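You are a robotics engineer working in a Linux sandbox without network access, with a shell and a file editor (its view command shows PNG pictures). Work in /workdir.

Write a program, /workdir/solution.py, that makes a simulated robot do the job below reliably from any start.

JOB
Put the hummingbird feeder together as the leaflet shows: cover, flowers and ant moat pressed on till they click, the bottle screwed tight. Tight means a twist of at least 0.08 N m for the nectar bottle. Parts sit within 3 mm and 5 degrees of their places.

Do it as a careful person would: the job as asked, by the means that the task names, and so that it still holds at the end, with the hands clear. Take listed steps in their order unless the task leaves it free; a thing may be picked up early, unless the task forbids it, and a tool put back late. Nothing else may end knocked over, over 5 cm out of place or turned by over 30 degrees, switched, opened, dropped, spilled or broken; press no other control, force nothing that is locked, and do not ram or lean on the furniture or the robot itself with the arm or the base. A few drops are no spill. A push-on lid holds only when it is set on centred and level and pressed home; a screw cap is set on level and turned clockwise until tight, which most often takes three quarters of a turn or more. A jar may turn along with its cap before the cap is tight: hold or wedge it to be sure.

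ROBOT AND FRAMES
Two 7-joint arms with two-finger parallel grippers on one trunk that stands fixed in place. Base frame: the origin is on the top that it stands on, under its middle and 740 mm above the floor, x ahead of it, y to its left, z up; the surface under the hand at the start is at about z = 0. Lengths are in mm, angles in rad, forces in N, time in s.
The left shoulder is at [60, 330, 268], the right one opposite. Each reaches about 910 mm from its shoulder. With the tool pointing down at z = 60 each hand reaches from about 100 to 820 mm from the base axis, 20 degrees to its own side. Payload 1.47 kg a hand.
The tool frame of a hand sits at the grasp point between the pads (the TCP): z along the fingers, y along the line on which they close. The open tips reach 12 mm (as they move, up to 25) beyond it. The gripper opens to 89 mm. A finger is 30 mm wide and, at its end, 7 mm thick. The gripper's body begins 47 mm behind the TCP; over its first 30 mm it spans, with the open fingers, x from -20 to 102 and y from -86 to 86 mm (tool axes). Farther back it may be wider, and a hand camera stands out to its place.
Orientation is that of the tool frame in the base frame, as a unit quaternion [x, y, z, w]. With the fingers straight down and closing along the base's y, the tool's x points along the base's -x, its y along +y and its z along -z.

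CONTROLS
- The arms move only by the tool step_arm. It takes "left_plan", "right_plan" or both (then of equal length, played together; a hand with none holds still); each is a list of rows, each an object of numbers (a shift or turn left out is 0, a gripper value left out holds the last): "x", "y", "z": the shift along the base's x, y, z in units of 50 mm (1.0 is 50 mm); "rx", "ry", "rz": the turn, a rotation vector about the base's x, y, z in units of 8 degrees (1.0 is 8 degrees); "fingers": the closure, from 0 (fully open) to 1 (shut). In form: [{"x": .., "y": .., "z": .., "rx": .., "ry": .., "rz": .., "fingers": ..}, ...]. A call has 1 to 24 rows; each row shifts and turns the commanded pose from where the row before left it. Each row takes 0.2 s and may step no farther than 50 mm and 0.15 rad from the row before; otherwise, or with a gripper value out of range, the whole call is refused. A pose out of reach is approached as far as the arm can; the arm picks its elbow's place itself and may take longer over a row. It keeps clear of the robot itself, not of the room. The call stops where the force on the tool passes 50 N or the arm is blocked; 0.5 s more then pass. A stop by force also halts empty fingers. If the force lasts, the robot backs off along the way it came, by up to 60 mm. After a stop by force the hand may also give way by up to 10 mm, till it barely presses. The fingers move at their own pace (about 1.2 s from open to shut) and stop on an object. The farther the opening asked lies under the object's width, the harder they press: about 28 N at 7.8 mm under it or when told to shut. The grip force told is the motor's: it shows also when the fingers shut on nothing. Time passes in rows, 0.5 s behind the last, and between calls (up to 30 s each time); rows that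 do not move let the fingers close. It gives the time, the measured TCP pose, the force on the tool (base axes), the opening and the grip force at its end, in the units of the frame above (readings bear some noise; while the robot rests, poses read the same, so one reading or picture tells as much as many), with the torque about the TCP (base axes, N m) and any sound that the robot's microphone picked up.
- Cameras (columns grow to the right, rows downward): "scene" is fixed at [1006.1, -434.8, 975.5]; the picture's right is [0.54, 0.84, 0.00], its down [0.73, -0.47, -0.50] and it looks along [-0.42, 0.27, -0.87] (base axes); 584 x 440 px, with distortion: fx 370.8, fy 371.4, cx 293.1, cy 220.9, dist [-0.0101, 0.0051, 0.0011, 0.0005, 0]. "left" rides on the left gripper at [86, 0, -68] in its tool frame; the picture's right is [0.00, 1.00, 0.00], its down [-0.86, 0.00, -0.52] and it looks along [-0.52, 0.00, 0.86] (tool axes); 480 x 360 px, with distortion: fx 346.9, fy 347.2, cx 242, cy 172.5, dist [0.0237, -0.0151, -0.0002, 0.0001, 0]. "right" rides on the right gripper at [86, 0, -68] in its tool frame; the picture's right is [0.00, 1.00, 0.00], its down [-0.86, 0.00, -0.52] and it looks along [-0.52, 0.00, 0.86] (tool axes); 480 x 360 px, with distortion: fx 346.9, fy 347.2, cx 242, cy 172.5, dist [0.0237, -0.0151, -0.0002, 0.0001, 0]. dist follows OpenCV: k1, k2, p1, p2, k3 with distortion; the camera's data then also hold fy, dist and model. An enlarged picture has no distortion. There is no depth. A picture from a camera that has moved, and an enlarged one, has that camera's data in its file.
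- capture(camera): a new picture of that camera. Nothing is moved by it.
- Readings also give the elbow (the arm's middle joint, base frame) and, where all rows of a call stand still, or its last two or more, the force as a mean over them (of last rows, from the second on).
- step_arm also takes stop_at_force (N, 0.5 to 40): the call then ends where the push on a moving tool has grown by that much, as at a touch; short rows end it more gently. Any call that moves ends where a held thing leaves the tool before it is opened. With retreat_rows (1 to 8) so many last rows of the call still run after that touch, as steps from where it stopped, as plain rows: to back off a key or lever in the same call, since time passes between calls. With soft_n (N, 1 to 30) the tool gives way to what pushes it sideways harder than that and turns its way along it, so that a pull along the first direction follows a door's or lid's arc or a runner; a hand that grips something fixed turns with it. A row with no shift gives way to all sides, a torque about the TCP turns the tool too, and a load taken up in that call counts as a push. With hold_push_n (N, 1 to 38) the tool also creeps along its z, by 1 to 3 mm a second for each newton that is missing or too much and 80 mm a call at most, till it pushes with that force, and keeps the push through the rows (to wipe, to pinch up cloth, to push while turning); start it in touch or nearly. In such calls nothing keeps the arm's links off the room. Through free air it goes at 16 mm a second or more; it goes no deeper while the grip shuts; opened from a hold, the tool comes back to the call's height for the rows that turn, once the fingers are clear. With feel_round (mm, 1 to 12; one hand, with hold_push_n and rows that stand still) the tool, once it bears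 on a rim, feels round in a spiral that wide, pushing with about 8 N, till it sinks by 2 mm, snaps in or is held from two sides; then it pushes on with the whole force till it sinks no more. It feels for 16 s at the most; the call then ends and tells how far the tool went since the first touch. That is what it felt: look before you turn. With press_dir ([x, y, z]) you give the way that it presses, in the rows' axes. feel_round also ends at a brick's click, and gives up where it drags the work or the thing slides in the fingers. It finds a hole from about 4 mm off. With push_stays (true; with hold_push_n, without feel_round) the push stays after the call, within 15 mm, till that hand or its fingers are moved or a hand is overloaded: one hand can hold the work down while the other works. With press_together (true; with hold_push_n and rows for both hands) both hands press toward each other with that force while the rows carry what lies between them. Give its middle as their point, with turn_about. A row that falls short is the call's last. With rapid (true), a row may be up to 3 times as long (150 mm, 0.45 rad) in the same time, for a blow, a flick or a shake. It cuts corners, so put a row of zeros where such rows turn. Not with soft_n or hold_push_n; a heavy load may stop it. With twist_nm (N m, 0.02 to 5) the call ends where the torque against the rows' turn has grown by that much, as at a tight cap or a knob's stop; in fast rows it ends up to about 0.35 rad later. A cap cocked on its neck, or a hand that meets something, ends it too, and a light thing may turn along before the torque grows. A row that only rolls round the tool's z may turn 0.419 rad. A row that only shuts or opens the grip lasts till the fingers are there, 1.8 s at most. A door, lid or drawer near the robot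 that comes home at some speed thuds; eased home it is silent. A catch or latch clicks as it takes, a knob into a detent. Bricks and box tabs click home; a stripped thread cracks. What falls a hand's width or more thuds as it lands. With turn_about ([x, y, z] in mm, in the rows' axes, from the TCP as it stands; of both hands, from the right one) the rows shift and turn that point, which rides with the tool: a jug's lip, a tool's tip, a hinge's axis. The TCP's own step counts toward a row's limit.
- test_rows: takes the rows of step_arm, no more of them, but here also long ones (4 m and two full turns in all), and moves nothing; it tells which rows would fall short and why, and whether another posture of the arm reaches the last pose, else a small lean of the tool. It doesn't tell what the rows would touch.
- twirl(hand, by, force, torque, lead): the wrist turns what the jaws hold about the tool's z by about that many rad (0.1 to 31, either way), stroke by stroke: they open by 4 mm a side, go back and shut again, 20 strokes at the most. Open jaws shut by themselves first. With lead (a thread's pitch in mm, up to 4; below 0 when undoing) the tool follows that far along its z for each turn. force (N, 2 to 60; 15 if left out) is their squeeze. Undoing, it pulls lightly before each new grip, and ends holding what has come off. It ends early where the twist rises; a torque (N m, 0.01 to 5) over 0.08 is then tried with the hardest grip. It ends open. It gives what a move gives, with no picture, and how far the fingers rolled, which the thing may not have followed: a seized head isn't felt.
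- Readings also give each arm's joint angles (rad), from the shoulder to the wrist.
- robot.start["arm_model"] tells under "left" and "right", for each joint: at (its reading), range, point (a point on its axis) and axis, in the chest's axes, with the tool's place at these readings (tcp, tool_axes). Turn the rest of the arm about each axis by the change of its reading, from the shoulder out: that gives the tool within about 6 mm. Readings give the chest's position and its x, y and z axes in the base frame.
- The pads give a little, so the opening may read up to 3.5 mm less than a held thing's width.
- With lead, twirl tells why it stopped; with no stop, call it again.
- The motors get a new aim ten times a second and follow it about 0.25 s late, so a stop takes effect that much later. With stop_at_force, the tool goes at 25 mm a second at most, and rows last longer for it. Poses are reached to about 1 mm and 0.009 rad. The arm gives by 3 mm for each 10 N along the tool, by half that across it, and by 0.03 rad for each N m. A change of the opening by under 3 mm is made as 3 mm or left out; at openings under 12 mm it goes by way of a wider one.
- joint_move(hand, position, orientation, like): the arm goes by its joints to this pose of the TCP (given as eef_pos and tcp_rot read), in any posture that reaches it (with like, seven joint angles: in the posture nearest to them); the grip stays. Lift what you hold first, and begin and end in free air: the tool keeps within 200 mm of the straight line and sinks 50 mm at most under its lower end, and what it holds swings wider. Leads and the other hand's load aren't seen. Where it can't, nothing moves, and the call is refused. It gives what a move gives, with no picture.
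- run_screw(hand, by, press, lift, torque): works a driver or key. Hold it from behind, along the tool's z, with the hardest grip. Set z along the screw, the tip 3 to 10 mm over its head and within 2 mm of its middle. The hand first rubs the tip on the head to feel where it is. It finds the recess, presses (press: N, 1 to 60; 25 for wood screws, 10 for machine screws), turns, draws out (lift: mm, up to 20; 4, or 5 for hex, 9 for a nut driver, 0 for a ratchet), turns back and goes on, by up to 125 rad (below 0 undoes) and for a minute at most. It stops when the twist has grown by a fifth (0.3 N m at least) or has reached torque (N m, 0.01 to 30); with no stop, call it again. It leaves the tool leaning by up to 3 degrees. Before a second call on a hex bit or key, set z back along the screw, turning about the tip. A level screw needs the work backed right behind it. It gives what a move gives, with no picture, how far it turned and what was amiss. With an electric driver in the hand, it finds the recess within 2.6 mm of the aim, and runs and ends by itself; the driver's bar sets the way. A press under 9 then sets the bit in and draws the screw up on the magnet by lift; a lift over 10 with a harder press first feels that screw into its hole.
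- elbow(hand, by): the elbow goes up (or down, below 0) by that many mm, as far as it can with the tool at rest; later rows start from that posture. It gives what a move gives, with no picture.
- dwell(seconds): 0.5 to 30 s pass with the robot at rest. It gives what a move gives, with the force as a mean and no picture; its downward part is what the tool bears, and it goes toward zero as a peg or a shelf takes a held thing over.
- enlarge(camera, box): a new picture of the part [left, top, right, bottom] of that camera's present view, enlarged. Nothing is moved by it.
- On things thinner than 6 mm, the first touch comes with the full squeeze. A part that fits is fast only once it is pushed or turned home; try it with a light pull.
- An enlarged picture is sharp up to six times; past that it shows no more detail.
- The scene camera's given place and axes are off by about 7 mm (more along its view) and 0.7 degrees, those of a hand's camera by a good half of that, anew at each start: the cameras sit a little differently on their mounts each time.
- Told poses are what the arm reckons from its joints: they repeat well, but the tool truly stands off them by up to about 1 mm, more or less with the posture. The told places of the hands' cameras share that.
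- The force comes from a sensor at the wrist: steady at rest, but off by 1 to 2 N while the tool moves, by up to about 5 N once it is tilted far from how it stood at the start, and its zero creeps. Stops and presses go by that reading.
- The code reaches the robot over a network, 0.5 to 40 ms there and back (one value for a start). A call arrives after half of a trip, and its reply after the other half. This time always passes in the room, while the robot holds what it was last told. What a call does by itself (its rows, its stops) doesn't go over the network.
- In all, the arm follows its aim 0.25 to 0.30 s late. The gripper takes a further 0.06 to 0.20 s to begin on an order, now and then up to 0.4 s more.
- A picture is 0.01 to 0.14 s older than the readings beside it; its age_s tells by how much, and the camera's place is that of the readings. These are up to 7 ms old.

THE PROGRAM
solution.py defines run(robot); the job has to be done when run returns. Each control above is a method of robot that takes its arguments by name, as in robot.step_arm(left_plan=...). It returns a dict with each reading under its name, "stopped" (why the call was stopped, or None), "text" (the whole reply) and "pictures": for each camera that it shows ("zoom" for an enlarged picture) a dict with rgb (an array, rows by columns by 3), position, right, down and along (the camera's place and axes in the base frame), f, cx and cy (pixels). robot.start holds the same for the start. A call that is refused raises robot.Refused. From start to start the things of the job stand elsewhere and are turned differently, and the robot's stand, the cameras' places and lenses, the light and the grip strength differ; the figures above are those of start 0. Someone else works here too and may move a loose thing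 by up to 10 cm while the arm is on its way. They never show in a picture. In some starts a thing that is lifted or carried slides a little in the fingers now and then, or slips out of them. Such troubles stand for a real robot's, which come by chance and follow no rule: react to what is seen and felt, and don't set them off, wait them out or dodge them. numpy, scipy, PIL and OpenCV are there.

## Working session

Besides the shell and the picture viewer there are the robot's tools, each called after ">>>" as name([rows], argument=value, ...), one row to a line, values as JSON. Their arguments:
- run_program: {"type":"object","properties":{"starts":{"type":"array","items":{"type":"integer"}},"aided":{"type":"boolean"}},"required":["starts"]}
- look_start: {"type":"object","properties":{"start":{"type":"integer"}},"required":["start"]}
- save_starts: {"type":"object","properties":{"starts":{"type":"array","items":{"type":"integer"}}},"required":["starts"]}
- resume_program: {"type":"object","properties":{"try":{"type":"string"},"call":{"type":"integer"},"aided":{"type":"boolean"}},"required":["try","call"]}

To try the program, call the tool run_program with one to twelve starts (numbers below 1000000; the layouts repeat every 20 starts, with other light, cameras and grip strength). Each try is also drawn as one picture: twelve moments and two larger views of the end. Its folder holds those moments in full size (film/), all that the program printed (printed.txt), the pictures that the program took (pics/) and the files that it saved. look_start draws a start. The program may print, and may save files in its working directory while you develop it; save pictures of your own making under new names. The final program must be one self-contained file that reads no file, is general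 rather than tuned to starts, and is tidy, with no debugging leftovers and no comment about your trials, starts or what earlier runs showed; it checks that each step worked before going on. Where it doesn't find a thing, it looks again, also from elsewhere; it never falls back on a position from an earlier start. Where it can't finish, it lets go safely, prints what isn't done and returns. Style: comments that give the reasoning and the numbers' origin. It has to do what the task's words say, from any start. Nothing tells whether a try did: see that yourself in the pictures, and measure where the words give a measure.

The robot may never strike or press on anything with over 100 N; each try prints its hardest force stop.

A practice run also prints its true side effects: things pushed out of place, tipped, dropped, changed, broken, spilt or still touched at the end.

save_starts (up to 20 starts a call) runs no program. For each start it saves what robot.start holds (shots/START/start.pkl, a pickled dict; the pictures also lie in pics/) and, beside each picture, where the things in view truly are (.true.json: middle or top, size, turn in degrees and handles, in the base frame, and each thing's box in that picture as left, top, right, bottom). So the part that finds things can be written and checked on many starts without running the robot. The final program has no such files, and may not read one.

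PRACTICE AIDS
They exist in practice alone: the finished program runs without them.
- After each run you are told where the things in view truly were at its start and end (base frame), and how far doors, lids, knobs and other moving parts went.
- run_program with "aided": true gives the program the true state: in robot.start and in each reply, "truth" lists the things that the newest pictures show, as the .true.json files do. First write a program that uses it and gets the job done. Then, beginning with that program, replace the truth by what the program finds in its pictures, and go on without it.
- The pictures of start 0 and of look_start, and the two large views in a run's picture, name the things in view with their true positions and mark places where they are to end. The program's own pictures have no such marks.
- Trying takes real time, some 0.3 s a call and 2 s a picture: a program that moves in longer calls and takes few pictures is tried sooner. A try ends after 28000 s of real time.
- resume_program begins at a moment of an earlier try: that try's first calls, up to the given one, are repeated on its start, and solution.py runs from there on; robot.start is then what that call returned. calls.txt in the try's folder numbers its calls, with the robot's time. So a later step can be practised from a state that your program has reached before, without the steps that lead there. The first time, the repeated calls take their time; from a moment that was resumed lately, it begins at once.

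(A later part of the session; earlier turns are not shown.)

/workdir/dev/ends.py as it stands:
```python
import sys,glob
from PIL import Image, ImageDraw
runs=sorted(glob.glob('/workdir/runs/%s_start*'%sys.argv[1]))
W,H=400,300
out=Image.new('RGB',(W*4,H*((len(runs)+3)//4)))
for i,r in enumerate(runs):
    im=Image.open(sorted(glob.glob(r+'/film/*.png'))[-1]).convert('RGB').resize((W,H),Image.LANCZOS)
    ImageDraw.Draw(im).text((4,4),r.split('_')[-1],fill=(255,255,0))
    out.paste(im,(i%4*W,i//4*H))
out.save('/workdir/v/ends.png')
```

>>> run_program(starts=[132,133,134,135,136,137,138,139,140,143,152,159])

```text
start 132: the program ran to its end; ended at 555 s after 432 calls; force stops 0; side effects: none; picture: runs/042_start132/film.png
truly, at the start (base frame, mm): feeder basin middle [262.0, -205.0, 20.0], turned -50.0 degrees; perch ring middle [359.0, -416.0, 10.0], turned 141.0 degrees; feeder cover middle [583.0, -534.0, 15.0], turned 82.0 degrees; plastic flower middle [137.0, -273.0, 13.0], turned 80.0 degrees; plastic flower middle [324.0, -106.0, 13.0], turned -165.0 degrees; plastic flower middle [41.0, -228.0, 25.0], turned 164.0 degrees; plastic flower middle [150.0, 59.0, 13.0], turned 168.0 degrees; nectar bottle middle [171.0, -121.0, 27.0], turned -170.0 degrees; ant moat middle [190.0, -347.0, 28.0], turned -173.0 degrees; feeder leaflet middle [554.0, -62.0, 133.0], turned -49.0 degrees
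truly, at the end (base frame, mm): feeder basin middle [282.0, 231.0, 20.0], turned -114.0 degrees; perch ring middle [281.0, 231.0, 28.0], turned 162.0 degrees; feeder cover middle [282.0, 231.0, 45.0], turned 167.0 degrees; plastic flower middle [245.0, 209.0, 58.0], turned 52.0 degrees; plastic flower middle [304.0, 195.0, 58.0], turned 24.0 degrees; plastic flower middle [319.0, 254.0, 58.0], turned 50.0 degrees; plastic flower middle [259.0, 268.0, 58.0], turned 145.0 degrees; nectar bottle middle [282.0, 231.0, 105.0], turned -2.0 degrees; ant moat middle [282.0, 231.0, 180.0], turned 146.0 degrees
the flowers: the flower is no longer as it was
the bottle: the left hand finds no way there
The bottle is tight at 0.26 N m.
The feeder is assembled.

start 133: the program ran to its end; ended at 380 s after 317 calls; force stops 0; side effects: none; picture: runs/042_start133/film.png
truly, at the start (base frame, mm): feeder basin middle [349.0, 259.0, 20.0], turned 6.0 degrees; perch ring middle [295.0, 10.0, 10.0], turned 88.0 degrees; feeder cover middle [256.0, -197.0, 15.0], turned 59.0 degrees; plastic flower middle [376.0, 448.0, 13.0], turned -171.0 degrees; plastic flower middle [101.0, 558.0, 13.0], turned -118.0 degrees; plastic flower middle [277.0, 396.0, 11.0], turned -81.0 degrees; plastic flower middle [268.0, 369.0, 13.0], turned 51.0 degrees; nectar bottle middle [113.0, 686.0, 27.0], turned 102.0 degrees; ant moat middle [171.0, 215.0, 28.0], turned 158.0 degrees; feeder leaflet middle [588.0, 273.0, 133.0], turned -96.0 degrees; drying board middle [238.0, 605.0, 28.0], turned -77.0 degrees
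truly, at the end (base frame, mm): feeder basin middle [326.0, 228.0, 20.0], turned -7.0 degrees; perch ring middle [325.0, 228.0, 28.0], turned 175.0 degrees; feeder cover middle [326.0, 228.0, 45.0], turned 107.0 degrees; plastic flower middle [347.0, 266.0, 58.0], turned -178.0 degrees; plastic flower middle [288.0, 248.0, 58.0], turned 149.0 degrees; plastic flower middle [364.0, 208.0, 58.0], turned 165.0 degrees; plastic flower middle [306.0, 190.0, 58.0], turned 30.0 degrees; nectar bottle middle [326.0, 228.0, 105.0], turned 58.0 degrees; ant moat middle [326.0, 228.0, 180.0], turned 127.0 degrees
The bottle is tight at 0.25 N m.
The feeder is assembled.

start 134: the program ran to its end; ended at 383 s after 354 calls; force stops 0; side effects: none; picture: runs/042_start134/film.png
truly, at the start (base frame, mm): feeder basin middle [246.0, 232.0, 20.0], turned -74.0 degrees; perch ring middle [314.0, -7.0, 10.0], turned -106.0 degrees; feeder cover middle [345.0, -256.0, 15.0], turned -179.0 degrees; plastic flower middle [373.0, 494.0, 13.0], turned -162.0 degrees; plastic flower middle [291.0, 384.0, 25.0], turned -42.0 degrees; plastic flower middle [163.0, 692.0, 13.0], turned 60.0 degrees; plastic flower middle [416.0, 147.0, 13.0], turned 166.0 degrees; nectar bottle middle [176.0, 602.0, 27.0], turned 157.0 degrees; ant moat middle [386.0, 295.0, 28.0], turned 108.0 degrees; feeder leaflet middle [626.0, 254.0, 133.0], turned -88.0 degrees; drying board middle [269.0, 516.0, 28.0], turned -92.0 degrees
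truly, at the end (base frame, mm): feeder basin middle [289.0, 193.0, 20.0], turned -91.0 degrees; perch ring middle [289.0, 195.0, 28.0], turned -93.0 degrees; feeder cover middle [289.0, 193.0, 45.0], turned -146.0 degrees; plastic flower middle [297.0, 235.0, 58.0], turned -138.0 degrees; plastic flower middle [331.0, 185.0, 58.0], turned -31.0 degrees; plastic flower middle [280.0, 151.0, 58.0], turned -140.0 degrees; plastic flower middle [247.0, 202.0, 58.0], turned -150.0 degrees; nectar bottle middle [289.0, 193.0, 105.0], turned 57.0 degrees; ant moat middle [289.0, 193.0, 180.0], turned 56.0 degrees
The bottle is tight at 0.22 N m.
The feeder is assembled.

start 135: the program ran to its end; ended at 342 s after 294 calls; force stops 0; side effects: none; picture: runs/042_start135/film.png
truly, at the start (base frame, mm): feeder basin middle [180.0, 6.0, 20.0], turned 19.0 degrees; perch ring middle [351.0, -200.0, 10.0], turned -92.0 degrees; feeder cover middle [232.0, -439.0, 15.0], turned -117.0 degrees; plastic flower middle [178.0, 372.0, 13.0], turned 47.0 degrees; plastic flower middle [148.0, 431.0, 11.0], turned -150.0 degrees; plastic flower middle [308.0, -60.0, 13.0], turned -76.0 degrees; plastic flower middle [421.0, 0.0, 13.0], turned 63.0 degrees; nectar bottle middle [321.0, 352.0, 27.0], turned 92.0 degrees; ant moat middle [479.0, 187.0, 28.0], turned -159.0 degrees; feeder leaflet middle [567.0, -138.0, 133.0], turned -91.0 degrees; drying board middle [240.0, 298.0, 28.0], turned -90.0 degrees
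truly, at the end (base frame, mm): feeder basin middle [238.0, 26.0, 20.0], turned -5.0 degrees; perch ring middle [238.0, 27.0, 28.0], turned -67.0 degrees; feeder cover middle [238.0, 26.0, 45.0], turned -93.0 degrees; plastic flower middle [270.0, 54.0, 58.0], turned 101.0 degrees; plastic flower middle [267.0, -6.0, 58.0], turned -95.0 degrees; plastic flower middle [210.0, 58.0, 58.0], turned -51.0 degrees; plastic flower middle [206.0, -3.0, 58.0], turned -11.0 degrees; nectar bottle middle [238.0, 26.0, 105.0], turned 35.0 degrees; ant moat middle [238.0, 26.0, 180.0], turned 154.0 degrees
The bottle is tight at 0.20 N m.
The feeder is assembled.

start 136: the program ran to its end; ended at 425 s after 316 calls; force stops 0; side effects: none; picture: runs/042_start136/film.png
truly, at the start (base frame, mm): feeder basin middle [334.0, 47.0, 20.0], turned -179.0 degrees; perch ring middle [575.0, -171.0, 10.0], turned -141.0 degrees; feeder cover middle [870.0, -19.0, 15.0], turned -153.0 degrees; plastic flower middle [33.0, -142.0, 25.0], turned -91.0 degrees; plastic flower middle [225.0, 69.0, 13.0], turned 138.0 degrees; plastic flower middle [78.0, -168.0, 13.0], turned 64.0 degrees; plastic flower middle [507.0, 4.0, 13.0], turned 143.0 degrees; nectar bottle middle [-20.0, -189.0, 29.0], turned -49.0 degrees; ant moat middle [129.0, 12.0, 28.0], turned -111.0 degrees; feeder leaflet middle [485.0, 309.0, 133.0], turned -5.0 degrees
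truly, at the end (base frame, mm): feeder basin middle [389.0, 90.0, 20.0], turned 166.0 degrees; perch ring middle [388.0, 90.0, 28.0], turned -110.0 degrees; feeder cover middle [389.0, 90.0, 45.0], turned -38.0 degrees; plastic flower middle [346.0, 85.0, 58.0], turned -19.0 degrees; plastic flower middle [394.0, 47.0, 58.0], turned 174.0 degrees; plastic flower middle [384.0, 132.0, 58.0], turned 166.0 degrees; plastic flower middle [431.0, 95.0, 58.0], turned 91.0 degrees; nectar bottle middle [389.0, 90.0, 105.0], turned -119.0 degrees; ant moat middle [389.0, 90.0, 180.0], turned -77.0 degrees
the flowers: the fingers missed the flower
The bottle is tight at 0.23 N m.
The feeder is assembled.

start 137: the program ran to its end; ended at 546 s after 486 calls; force stops 0; side effects: feeder bottle on the floor; picture: runs/042_start137/film.png
truly, at the start (base frame, mm): feeder basin middle [326.0, 228.0, 20.0], turned -14.0 degrees; perch ring middle [257.0, -39.0, 10.0], turned -10.0 degrees; feeder cover middle [338.0, -258.0, 15.0], turned -82.0 degrees; plastic flower middle [146.0, 590.0, 13.0], turned 99.0 degrees; plastic flower middle [169.0, 307.0, 13.0], turned -122.0 degrees; plastic flower middle [439.0, 278.0, 13.0], turned -68.0 degrees; plastic flower middle [198.0, 712.0, 12.0], turned 126.0 degrees; nectar bottle middle [317.0, 536.0, 27.0], turned -119.0 degrees; ant moat middle [418.0, 393.0, 28.0], turned 14.0 degrees; feeder leaflet middle [595.0, 160.0, 133.0], turned -88.0 degrees; drying board middle [244.0, 537.0, 28.0], turned -100.0 degrees
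truly, at the end (base frame, mm): feeder basin middle [356.0, 165.0, 20.0], turned -23.0 degrees; perch ring middle [356.0, 165.0, 28.0], turned -7.0 degrees; feeder cover middle [356.0, 165.0, 45.0], turned -46.0 degrees; plastic flower middle [313.0, 166.0, 58.0], turned 71.0 degrees; plastic flower middle [355.0, 122.0, 58.0], turned -60.0 degrees; plastic flower middle [356.0, 208.0, 58.0], turned -30.0 degrees; plastic flower middle [399.0, 165.0, 58.0], turned 8.0 degrees; ant moat middle [418.0, 393.0, 28.0], turned 14.0 degrees
the bottle: the left arm was stopped: stopped (left hand): the held thing left the tool; the commanded pose is now the measured one
the bottle: the bottle is nowhere to be seen
the bottle: the bottle is nowhere to be seen
the bottle: the bottle is nowhere to be seen
the bottle: the bottle is nowhere to be seen
the bottle: the bottle is nowhere to be seen
the bottle: the bottle is nowhere to be seen
Not done: the bottle, the ant moat

start 138: the program ran to its end; ended at 379 s after 298 calls; force stops 0; side effects: none; picture: runs/042_start138/film.png
truly, at the start (base frame, mm): feeder basin middle [500.0, -70.0, 20.0], turned 0.0 degrees; perch ring middle [699.0, -31.0, 10.0], turned 85.0 degrees; feeder cover middle [911.0, -180.0, 15.0], turned -168.0 degrees; plastic flower middle [221.0, 37.0, 13.0], turned 131.0 degrees; plastic flower middle [224.0, -38.0, 13.0], turned 87.0 degrees; plastic flower middle [425.0, 64.0, 13.0], turned 50.0 degrees; plastic flower middle [179.0, -206.0, 13.0], turned 8.0 degrees; nectar bottle middle [-147.0, -100.0, 26.0], turned -16.0 degrees; ant moat middle [337.0, 6.0, 28.0], turned -67.0 degrees; feeder leaflet middle [500.0, 339.0, 133.0], turned 0.0 degrees; drying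 board middle [203.0, -110.0, 28.0], turned 0.0 degrees
truly, at the end (base frame, mm): feeder basin middle [513.0, -60.0, 20.0], turned -8.0 degrees; perch ring middle [514.0, -60.0, 28.0], turned 111.0 degrees; feeder cover middle [513.0, -60.0, 45.0], turned -89.0 degrees; plastic flower middle [544.0, -90.0, 58.0], turned -161.0 degrees; plastic flower middle [544.0, -29.0, 58.0], turned 65.0 degrees; plastic flower middle [483.0, -90.0, 58.0], turned -8.0 degrees; plastic flower middle [483.0, -30.0, 58.0], turned 55.0 degrees; nectar bottle middle [513.0, -60.0, 105.0], turned -58.0 degrees; ant moat middle [513.0, -60.0, 180.0], turned -97.0 degrees
The bottle is tight at 0.23 N m.
The feeder is assembled.

start 139: the program ran to its end; ended at 509 s after 414 calls; force stops 0; side effects: none; picture: runs/042_start139/film.png
truly, at the start (base frame, mm): feeder basin middle [254.0, 212.0, 20.0], turned -24.0 degrees; perch ring middle [356.0, -26.0, 10.0], turned -85.0 degrees; feeder cover middle [401.0, -244.0, 15.0], turned 105.0 degrees; plastic flower middle [157.0, 508.0, 13.0], turned 42.0 degrees; plastic flower middle [439.0, 398.0, 13.0], turned -150.0 degrees; plastic flower middle [167.0, 457.0, 13.0], turned 167.0 degrees; plastic flower middle [234.0, 513.0, 24.0], turned 4.0 degrees; nectar bottle middle [204.0, 616.0, 39.0], turned 23.0 degrees; ant moat middle [344.0, 454.0, 28.0], turned -85.0 degrees; feeder leaflet middle [579.0, 191.0, 133.0], turned -88.0 degrees; drying board middle [240.0, 498.0, 28.0], turned -90.0 degrees
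truly, at the end (base frame, mm): feeder basin middle [332.0, 185.0, 20.0], turned -60.0 degrees; perch ring middle [332.0, 186.0, 28.0], turned -65.0 degrees; feeder cover middle [332.0, 185.0, 45.0], turned 139.0 degrees; plastic flower middle [289.0, 182.0, 58.0], turned -43.0 degrees; plastic flower middle [335.0, 142.0, 58.0], turned 105.0 degrees; plastic flower middle [329.0, 228.0, 58.0], turned -106.0 degrees; plastic flower middle [375.0, 188.0, 58.0], turned -50.0 degrees; nectar bottle middle [332.0, 185.0, 105.0], turned -6.0 degrees; ant moat middle [332.0, 185.0, 180.0], turned -137.0 degrees
the flowers: the fingers met something on their way to the flower
the flowers: the fingers met something on their way to the flower
the flowers: the fingers met something on their way to the flower
the flowers: the moat slipped out
The bottle is tight at 0.24 N m.
The feeder is assembled.

start 140: the program ran to its end; ended at 392 s after 330 calls; force stops 0; side effects: none; picture: runs/042_start140/film.png
truly, at the start (base frame, mm): feeder basin middle [432.0, -124.0, 20.0], turned -155.0 degrees; perch ring middle [656.0, -168.0, 10.0], turned -83.0 degrees; feeder cover middle [872.0, -249.0, 15.0], turned -59.0 degrees; plastic flower middle [-26.0, -193.0, 13.0], turned 152.0 degrees; plastic flower middle [145.0, -29.0, 13.0], turned -149.0 degrees; plastic flower middle [273.0, -170.0, 13.0], turned 105.0 degrees; plastic flower middle [255.0, -51.0, 11.0], turned -11.0 degrees; nectar bottle middle [43.0, -188.0, 29.0], turned -134.0 degrees; ant moat middle [253.0, 2.0, 28.0], turned -83.0 degrees; feeder leaflet middle [459.0, 313.0, 133.0], turned -4.0 degrees; drying board middle [153.0, -109.0, 28.0], turned 0.0 degrees
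truly, at the end (base frame, mm): feeder basin middle [459.0, -68.0, 20.0], turned -154.0 degrees; perch ring middle [459.0, -68.0, 28.0], turned -80.0 degrees; feeder cover middle [459.0, -68.0, 45.0], turned 10.0 degrees; plastic flower middle [495.0, -92.0, 58.0], turned 173.0 degrees; plastic flower middle [435.0, -103.0, 58.0], turned 169.0 degrees; plastic flower middle [424.0, -43.0, 58.0], turned 163.0 degrees; plastic flower middle [484.0, -33.0, 58.0], turned -174.0 degrees; nectar bottle middle [459.0, -68.0, 105.0], turned 6.0 degrees; ant moat middle [459.0, -68.0, 180.0], turned -60.0 degrees
The bottle is tight at 0.24 N m.
The feeder is assembled.

start 143: the program ran to its end; ended at 375 s after 305 calls; force stops 0; side effects: none; picture: runs/042_start143/film.png
truly, at the start (base frame, mm): feeder basin middle [377.0, -45.0, 20.0], turned -107.0 degrees; perch ring middle [614.0, 10.0, 10.0], turned 92.0 degrees; feeder cover middle [811.0, -223.0, 15.0], turned 89.0 degrees; plastic flower middle [-34.0, -161.0, 13.0], turned -63.0 degrees; plastic flower middle [193.0, -202.0, 13.0], turned 98.0 degrees; plastic flower middle [130.0, -188.0, 13.0], turned 43.0 degrees; plastic flower middle [87.0, -129.0, 24.0], turned 119.0 degrees; nectar bottle middle [142.0, 14.0, 27.0], turned 146.0 degrees; ant moat middle [242.0, 94.0, 28.0], turned -87.0 degrees; feeder leaflet middle [454.0, 196.0, 76.0], turned -48.0 degrees; drying board middle [110.0, -108.0, 28.0], turned 0.0 degrees
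truly, at the end (base frame, mm): feeder basin middle [385.0, -217.0, 20.0], turned -126.0 degrees; perch ring middle [385.0, -216.0, 28.0], turned 92.0 degrees; feeder cover middle [385.0, -217.0, 45.0], turned 32.0 degrees; plastic flower middle [376.0, -259.0, 58.0], turned -18.0 degrees; plastic flower middle [395.0, -175.0, 58.0], turned 110.0 degrees; plastic flower middle [343.0, -207.0, 58.0], turned -15.0 degrees; plastic flower middle [427.0, -226.0, 58.0], turned -31.0 degrees; nectar bottle middle [385.0, -217.0, 105.0], turned 144.0 degrees; ant moat middle [385.0, -217.0, 180.0], turned -86.0 degrees
The bottle is tight at 0.21 N m.
The feeder is assembled.

start 152: the program ran to its end; ended at 404 s after 330 calls; force stops 0; side effects: none; picture: runs/042_start152/film.png
truly, at the start (base frame, mm): feeder basin middle [262.0, -205.0, 20.0], turned -50.0 degrees; perch ring middle [359.0, -416.0, 10.0], turned 141.0 degrees; feeder cover middle [583.0, -534.0, 15.0], turned 82.0 degrees; plastic flower middle [137.0, -273.0, 13.0], turned 80.0 degrees; plastic flower middle [324.0, -106.0, 13.0], turned -165.0 degrees; plastic flower middle [41.0, -228.0, 25.0], turned 164.0 degrees; plastic flower middle [150.0, 59.0, 13.0], turned 168.0 degrees; nectar bottle middle [171.0, -121.0, 27.0], turned -170.0 degrees; ant moat middle [190.0, -347.0, 28.0], turned -173.0 degrees; feeder leaflet middle [554.0, -62.0, 133.0], turned -49.0 degrees
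truly, at the end (base frame, mm): feeder basin middle [330.0, -233.0, 20.0], turned -76.0 degrees; perch ring middle [330.0, -233.0, 28.0], turned 133.0 degrees; feeder cover middle [330.0, -233.0, 45.0], turned 98.0 degrees; plastic flower middle [364.0, -259.0, 58.0], turned 75.0 degrees; plastic flower middle [356.0, -199.0, 58.0], turned 173.0 degrees; plastic flower middle [304.0, -267.0, 58.0], turned -164.0 degrees; plastic flower middle [296.0, -207.0, 58.0], turned 155.0 degrees; nectar bottle middle [330.0, -233.0, 105.0], turned -85.0 degrees; ant moat middle [330.0, -233.0, 180.0], turned -148.0 degrees
The bottle is tight at 0.23 N m.
The feeder is assembled.

start 159: the program ran to its end; ended at 464 s after 367 calls; force stops 0; side effects: none; picture: runs/042_start159/film.png
truly, at the start (base frame, mm): feeder basin middle [254.0, 212.0, 20.0], turned -24.0 degrees; perch ring middle [356.0, -26.0, 10.0], turned -85.0 degrees; feeder cover middle [401.0, -244.0, 15.0], turned 105.0 degrees; plastic flower middle [157.0, 508.0, 13.0], turned 42.0 degrees; plastic flower middle [439.0, 398.0, 13.0], turned -150.0 degrees; plastic flower middle [167.0, 457.0, 13.0], turned 167.0 degrees; plastic flower middle [234.0, 513.0, 24.0], turned 4.0 degrees; nectar bottle middle [204.0, 616.0, 39.0], turned 23.0 degrees; ant moat middle [344.0, 454.0, 28.0], turned -85.0 degrees; feeder leaflet middle [579.0, 191.0, 133.0], turned -88.0 degrees; drying board middle [240.0, 498.0, 28.0], turned -90.0 degrees
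truly, at the end (base frame, mm): feeder basin middle [332.0, 193.0, 20.0], turned -58.0 degrees; perch ring middle [330.0, 194.0, 28.0], turned -59.0 degrees; feeder cover middle [332.0, 193.0, 45.0], turned 141.0 degrees; plastic flower middle [336.0, 151.0, 58.0], turned -97.0 degrees; plastic flower middle [327.0, 236.0, 58.0], turned 119.0 degrees; plastic flower middle [289.0, 189.0, 58.0], turned -13.0 degrees; plastic flower middle [375.0, 198.0, 58.0], turned 165.0 degrees; nectar bottle middle [332.0, 193.0, 105.0], turned 0.0 degrees; ant moat middle [332.0, 193.0, 180.0], turned -144.0 degrees
the flowers: the fingers met something on their way to the flower
the flowers: the fingers met something on their way to the flower
the flowers: the flower is not in the fingers as it should be
The bottle is tight at 0.22 N m.
The feeder is assembled.
```

```bash
cd /workdir; export PYTHONPATH=dev:$PYTHONPATH; python dev/ends.py 042; ls runs/042_start137/pics | wc -l; awk '$2>225 && $2<300' runs/042_start137/calls.txt | tr '\n' ';' | cut -c1-2500
```

```text
386
211 227.0 s joint_move;212 227.0 s enlarge;213 227.9 s step_arm;214 231.4 s step_arm;215 233.5 s step_arm;216 234.5 s step_arm;217 234.5 s enlarge;218 235.7 s joint_move;219 237.6 s joint_move;220 239.6 s joint_move;221 240.4 s joint_move;222 243.4 s step_arm;223 244.5 s step_arm;224 245.8 s step_arm;225 247.3 s joint_move;226 247.3 s enlarge;227 248.8 s step_arm;228 253.5 s joint_move;229 253.5 s enlarge;230 254.3 s step_arm;231 257.9 s step_arm;232 259.7 s step_arm;233 260.9 s step_arm;234 260.9 s enlarge;235 262.7 s joint_move;236 264.5 s step_arm;237 265.6 s step_arm;238 266.9 s joint_move;239 266.9 s enlarge;240 270.3 s joint_move;241 270.3 s capture;242 272.6 s joint_move;243 272.6 s capture;244 274.1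 s joint_move;245 274.2 s enlarge;246 275.1 s capture;247 277.4 s joint_move;248 277.4 s capture;249 278.6 s step_arm;250 278.6 s capture;251 280.7 s joint_move;252 280.7 s capture;253 281.8 s step_arm;254 281.8 s capture;255 284.5 s joint_move;256 284.5 s capture;257 285.6 s step_arm;258 285.7 s capture;259 291.4 s joint_move;260 291.5 s capture;261 292.6 s step_arm;262 292.6 s capture;263 294.5 s joint_move;264 296.0 s joint_move;265 296.1 s capture;266 297.6 s joint_move;267 297.6 s capture;268 298.6 s step_arm;269 298.6 s capture;
```

View /workdir/runs/042_start137/film.png

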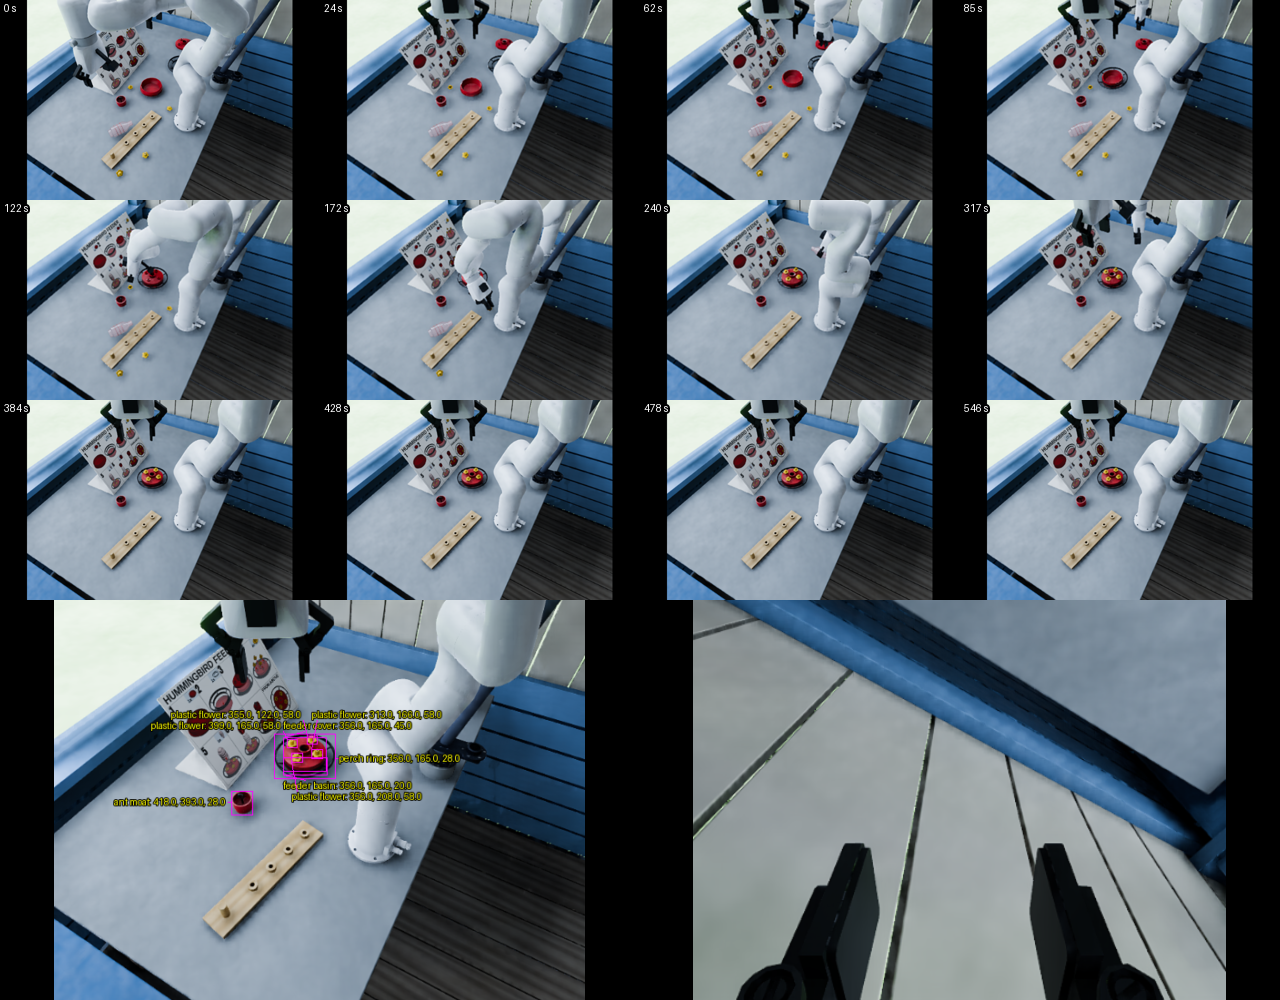

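View /workdir/v/ends.png

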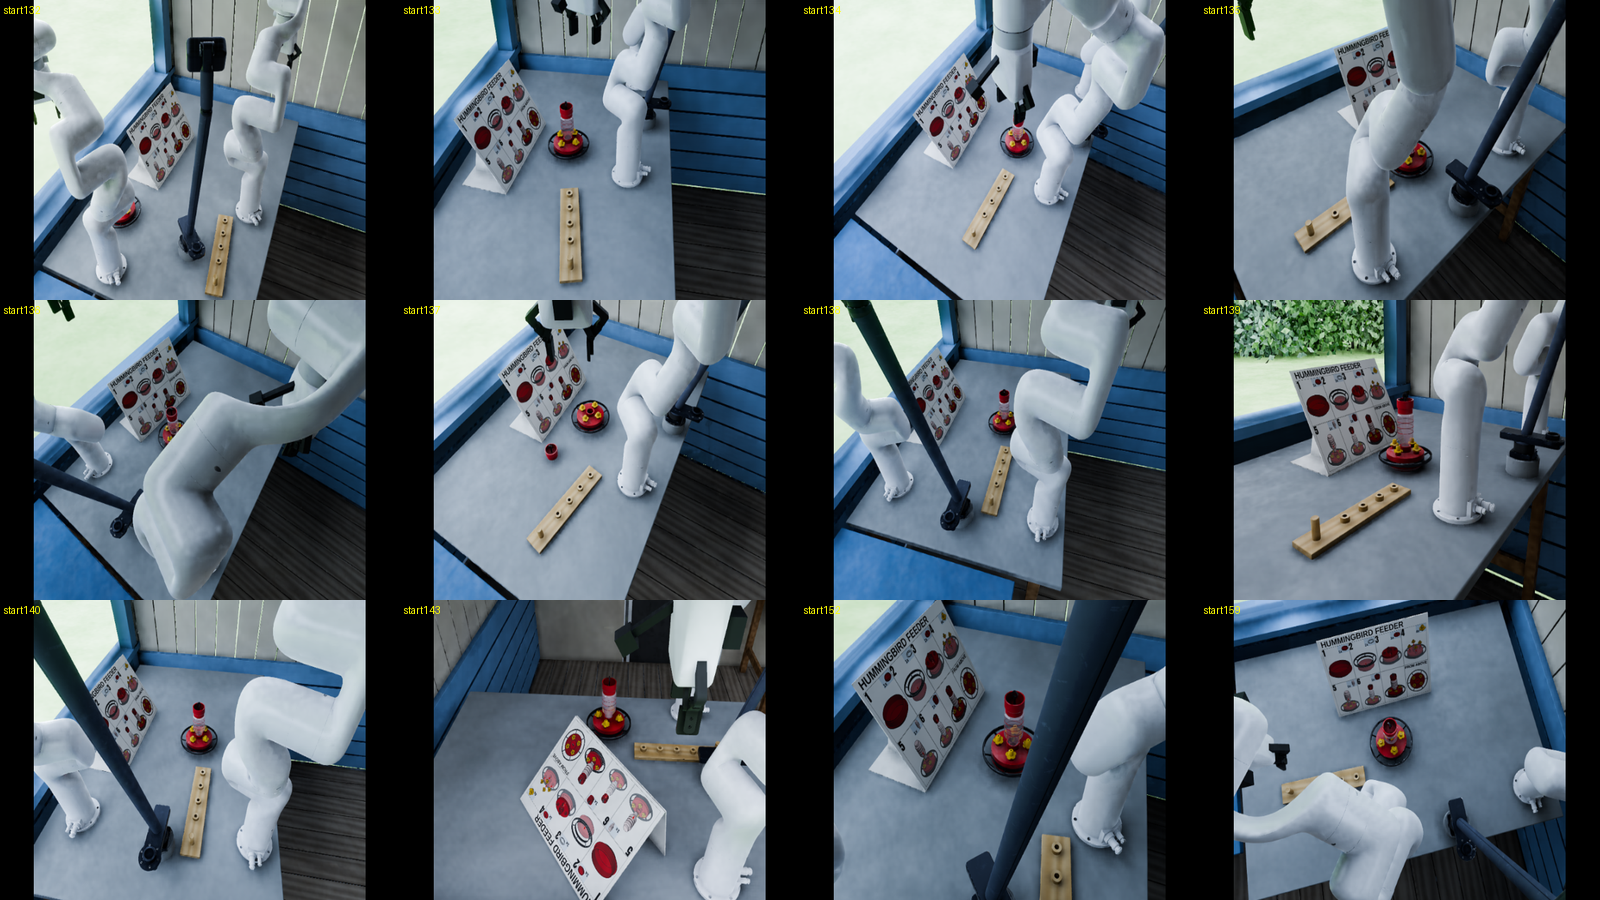

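```bash
cd /workdir && md5sum solution.py dev/final_040.py && wc -l solution.py && ls runs | tail -30
```

```text
82b7dbb35d9b236aabb8a8ab5d9ed183  solution.py
82b7dbb35d9b236aabb8a8ab5d9ed183  dev/final_040.py
2672 solution.py
039_start302
039_start305
039_start308
039_start310
039_start314
040_start120
040_start121
040_start122
040_start123
040_start124
040_start125
040_start126
040_start127
040_start128
040_start129
040_start130
040_start131
041_start125
042_start132
042_start133
042_start134
042_start135
042_start136
042_start137
042_start138
042_start139
042_start140
042_start143
042_start152
042_start159
```

View /workdir/runs/042_start134/film.png

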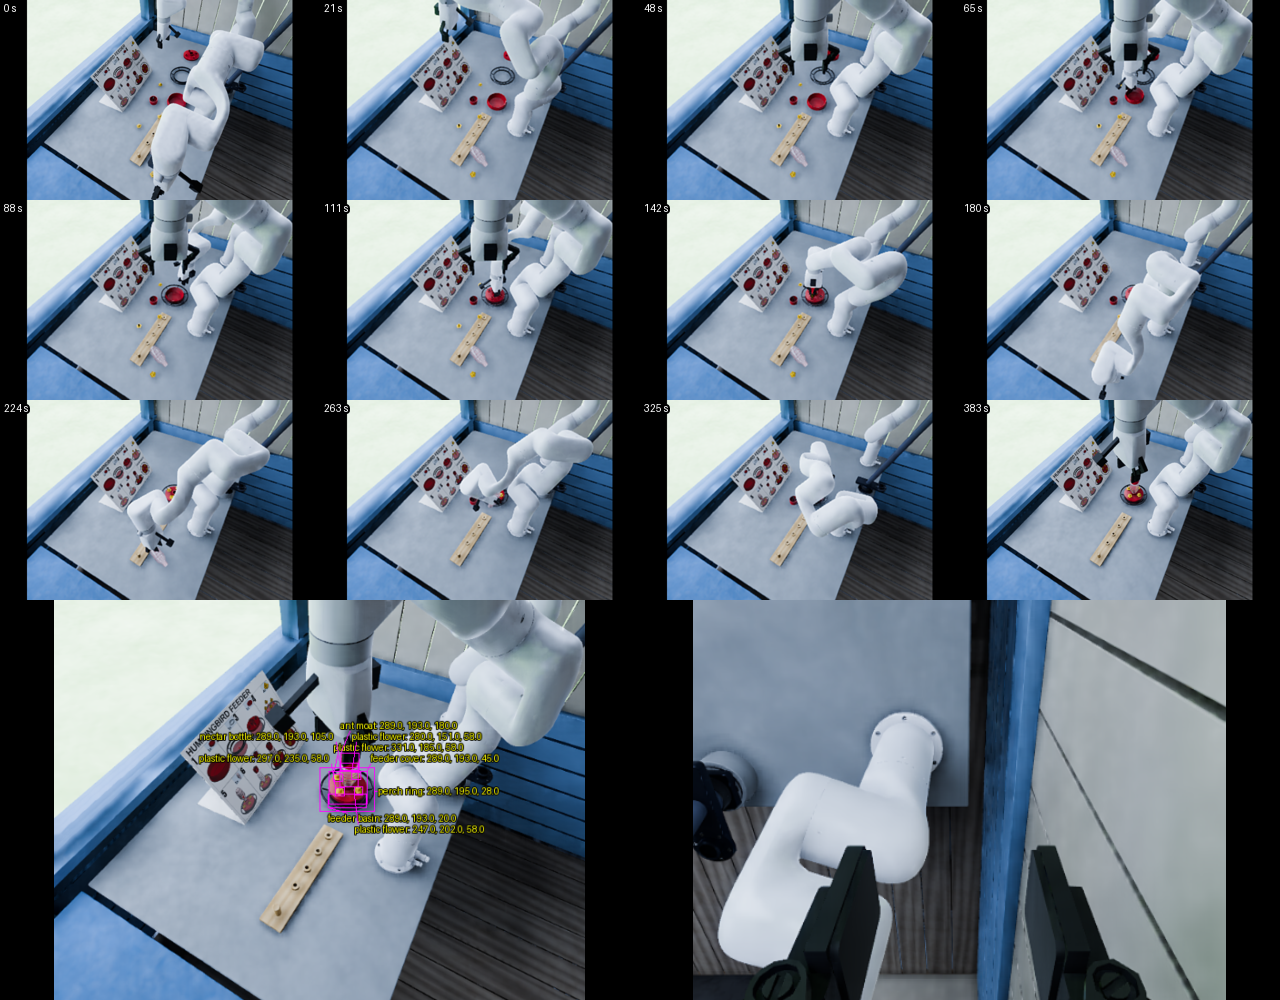

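```bash
cd /workdir && tail -12 runs/042_start134/calls.txt | cut -c1-400; echo; cat runs/042_start134/printed.txt | tail -20; ls runs/042_start134; ls runs/042_start134/pics | tail -6
```

```text
343 368.7 s dwell
344 369.8 s step_arm
345 370.7 s step_arm
346 372.3 s step_arm
347 373.1 s step_arm
348 373.8 s step_arm
349 374.6 s step_arm
350 375.4 s step_arm
351 376.6 s step_arm
352 377.6 s step_arm
353 380.5 s joint_move
354 382.8 s joint_move

The bottle is tight at 0.22 N m.
The feeder is assembled.
calls.txt
film
film.png
pics
printed.txt
solution.py
378_zoom.json
378_zoom.png
379_zoom.json
379_zoom.png
380_zoom.json
380_zoom.png
```

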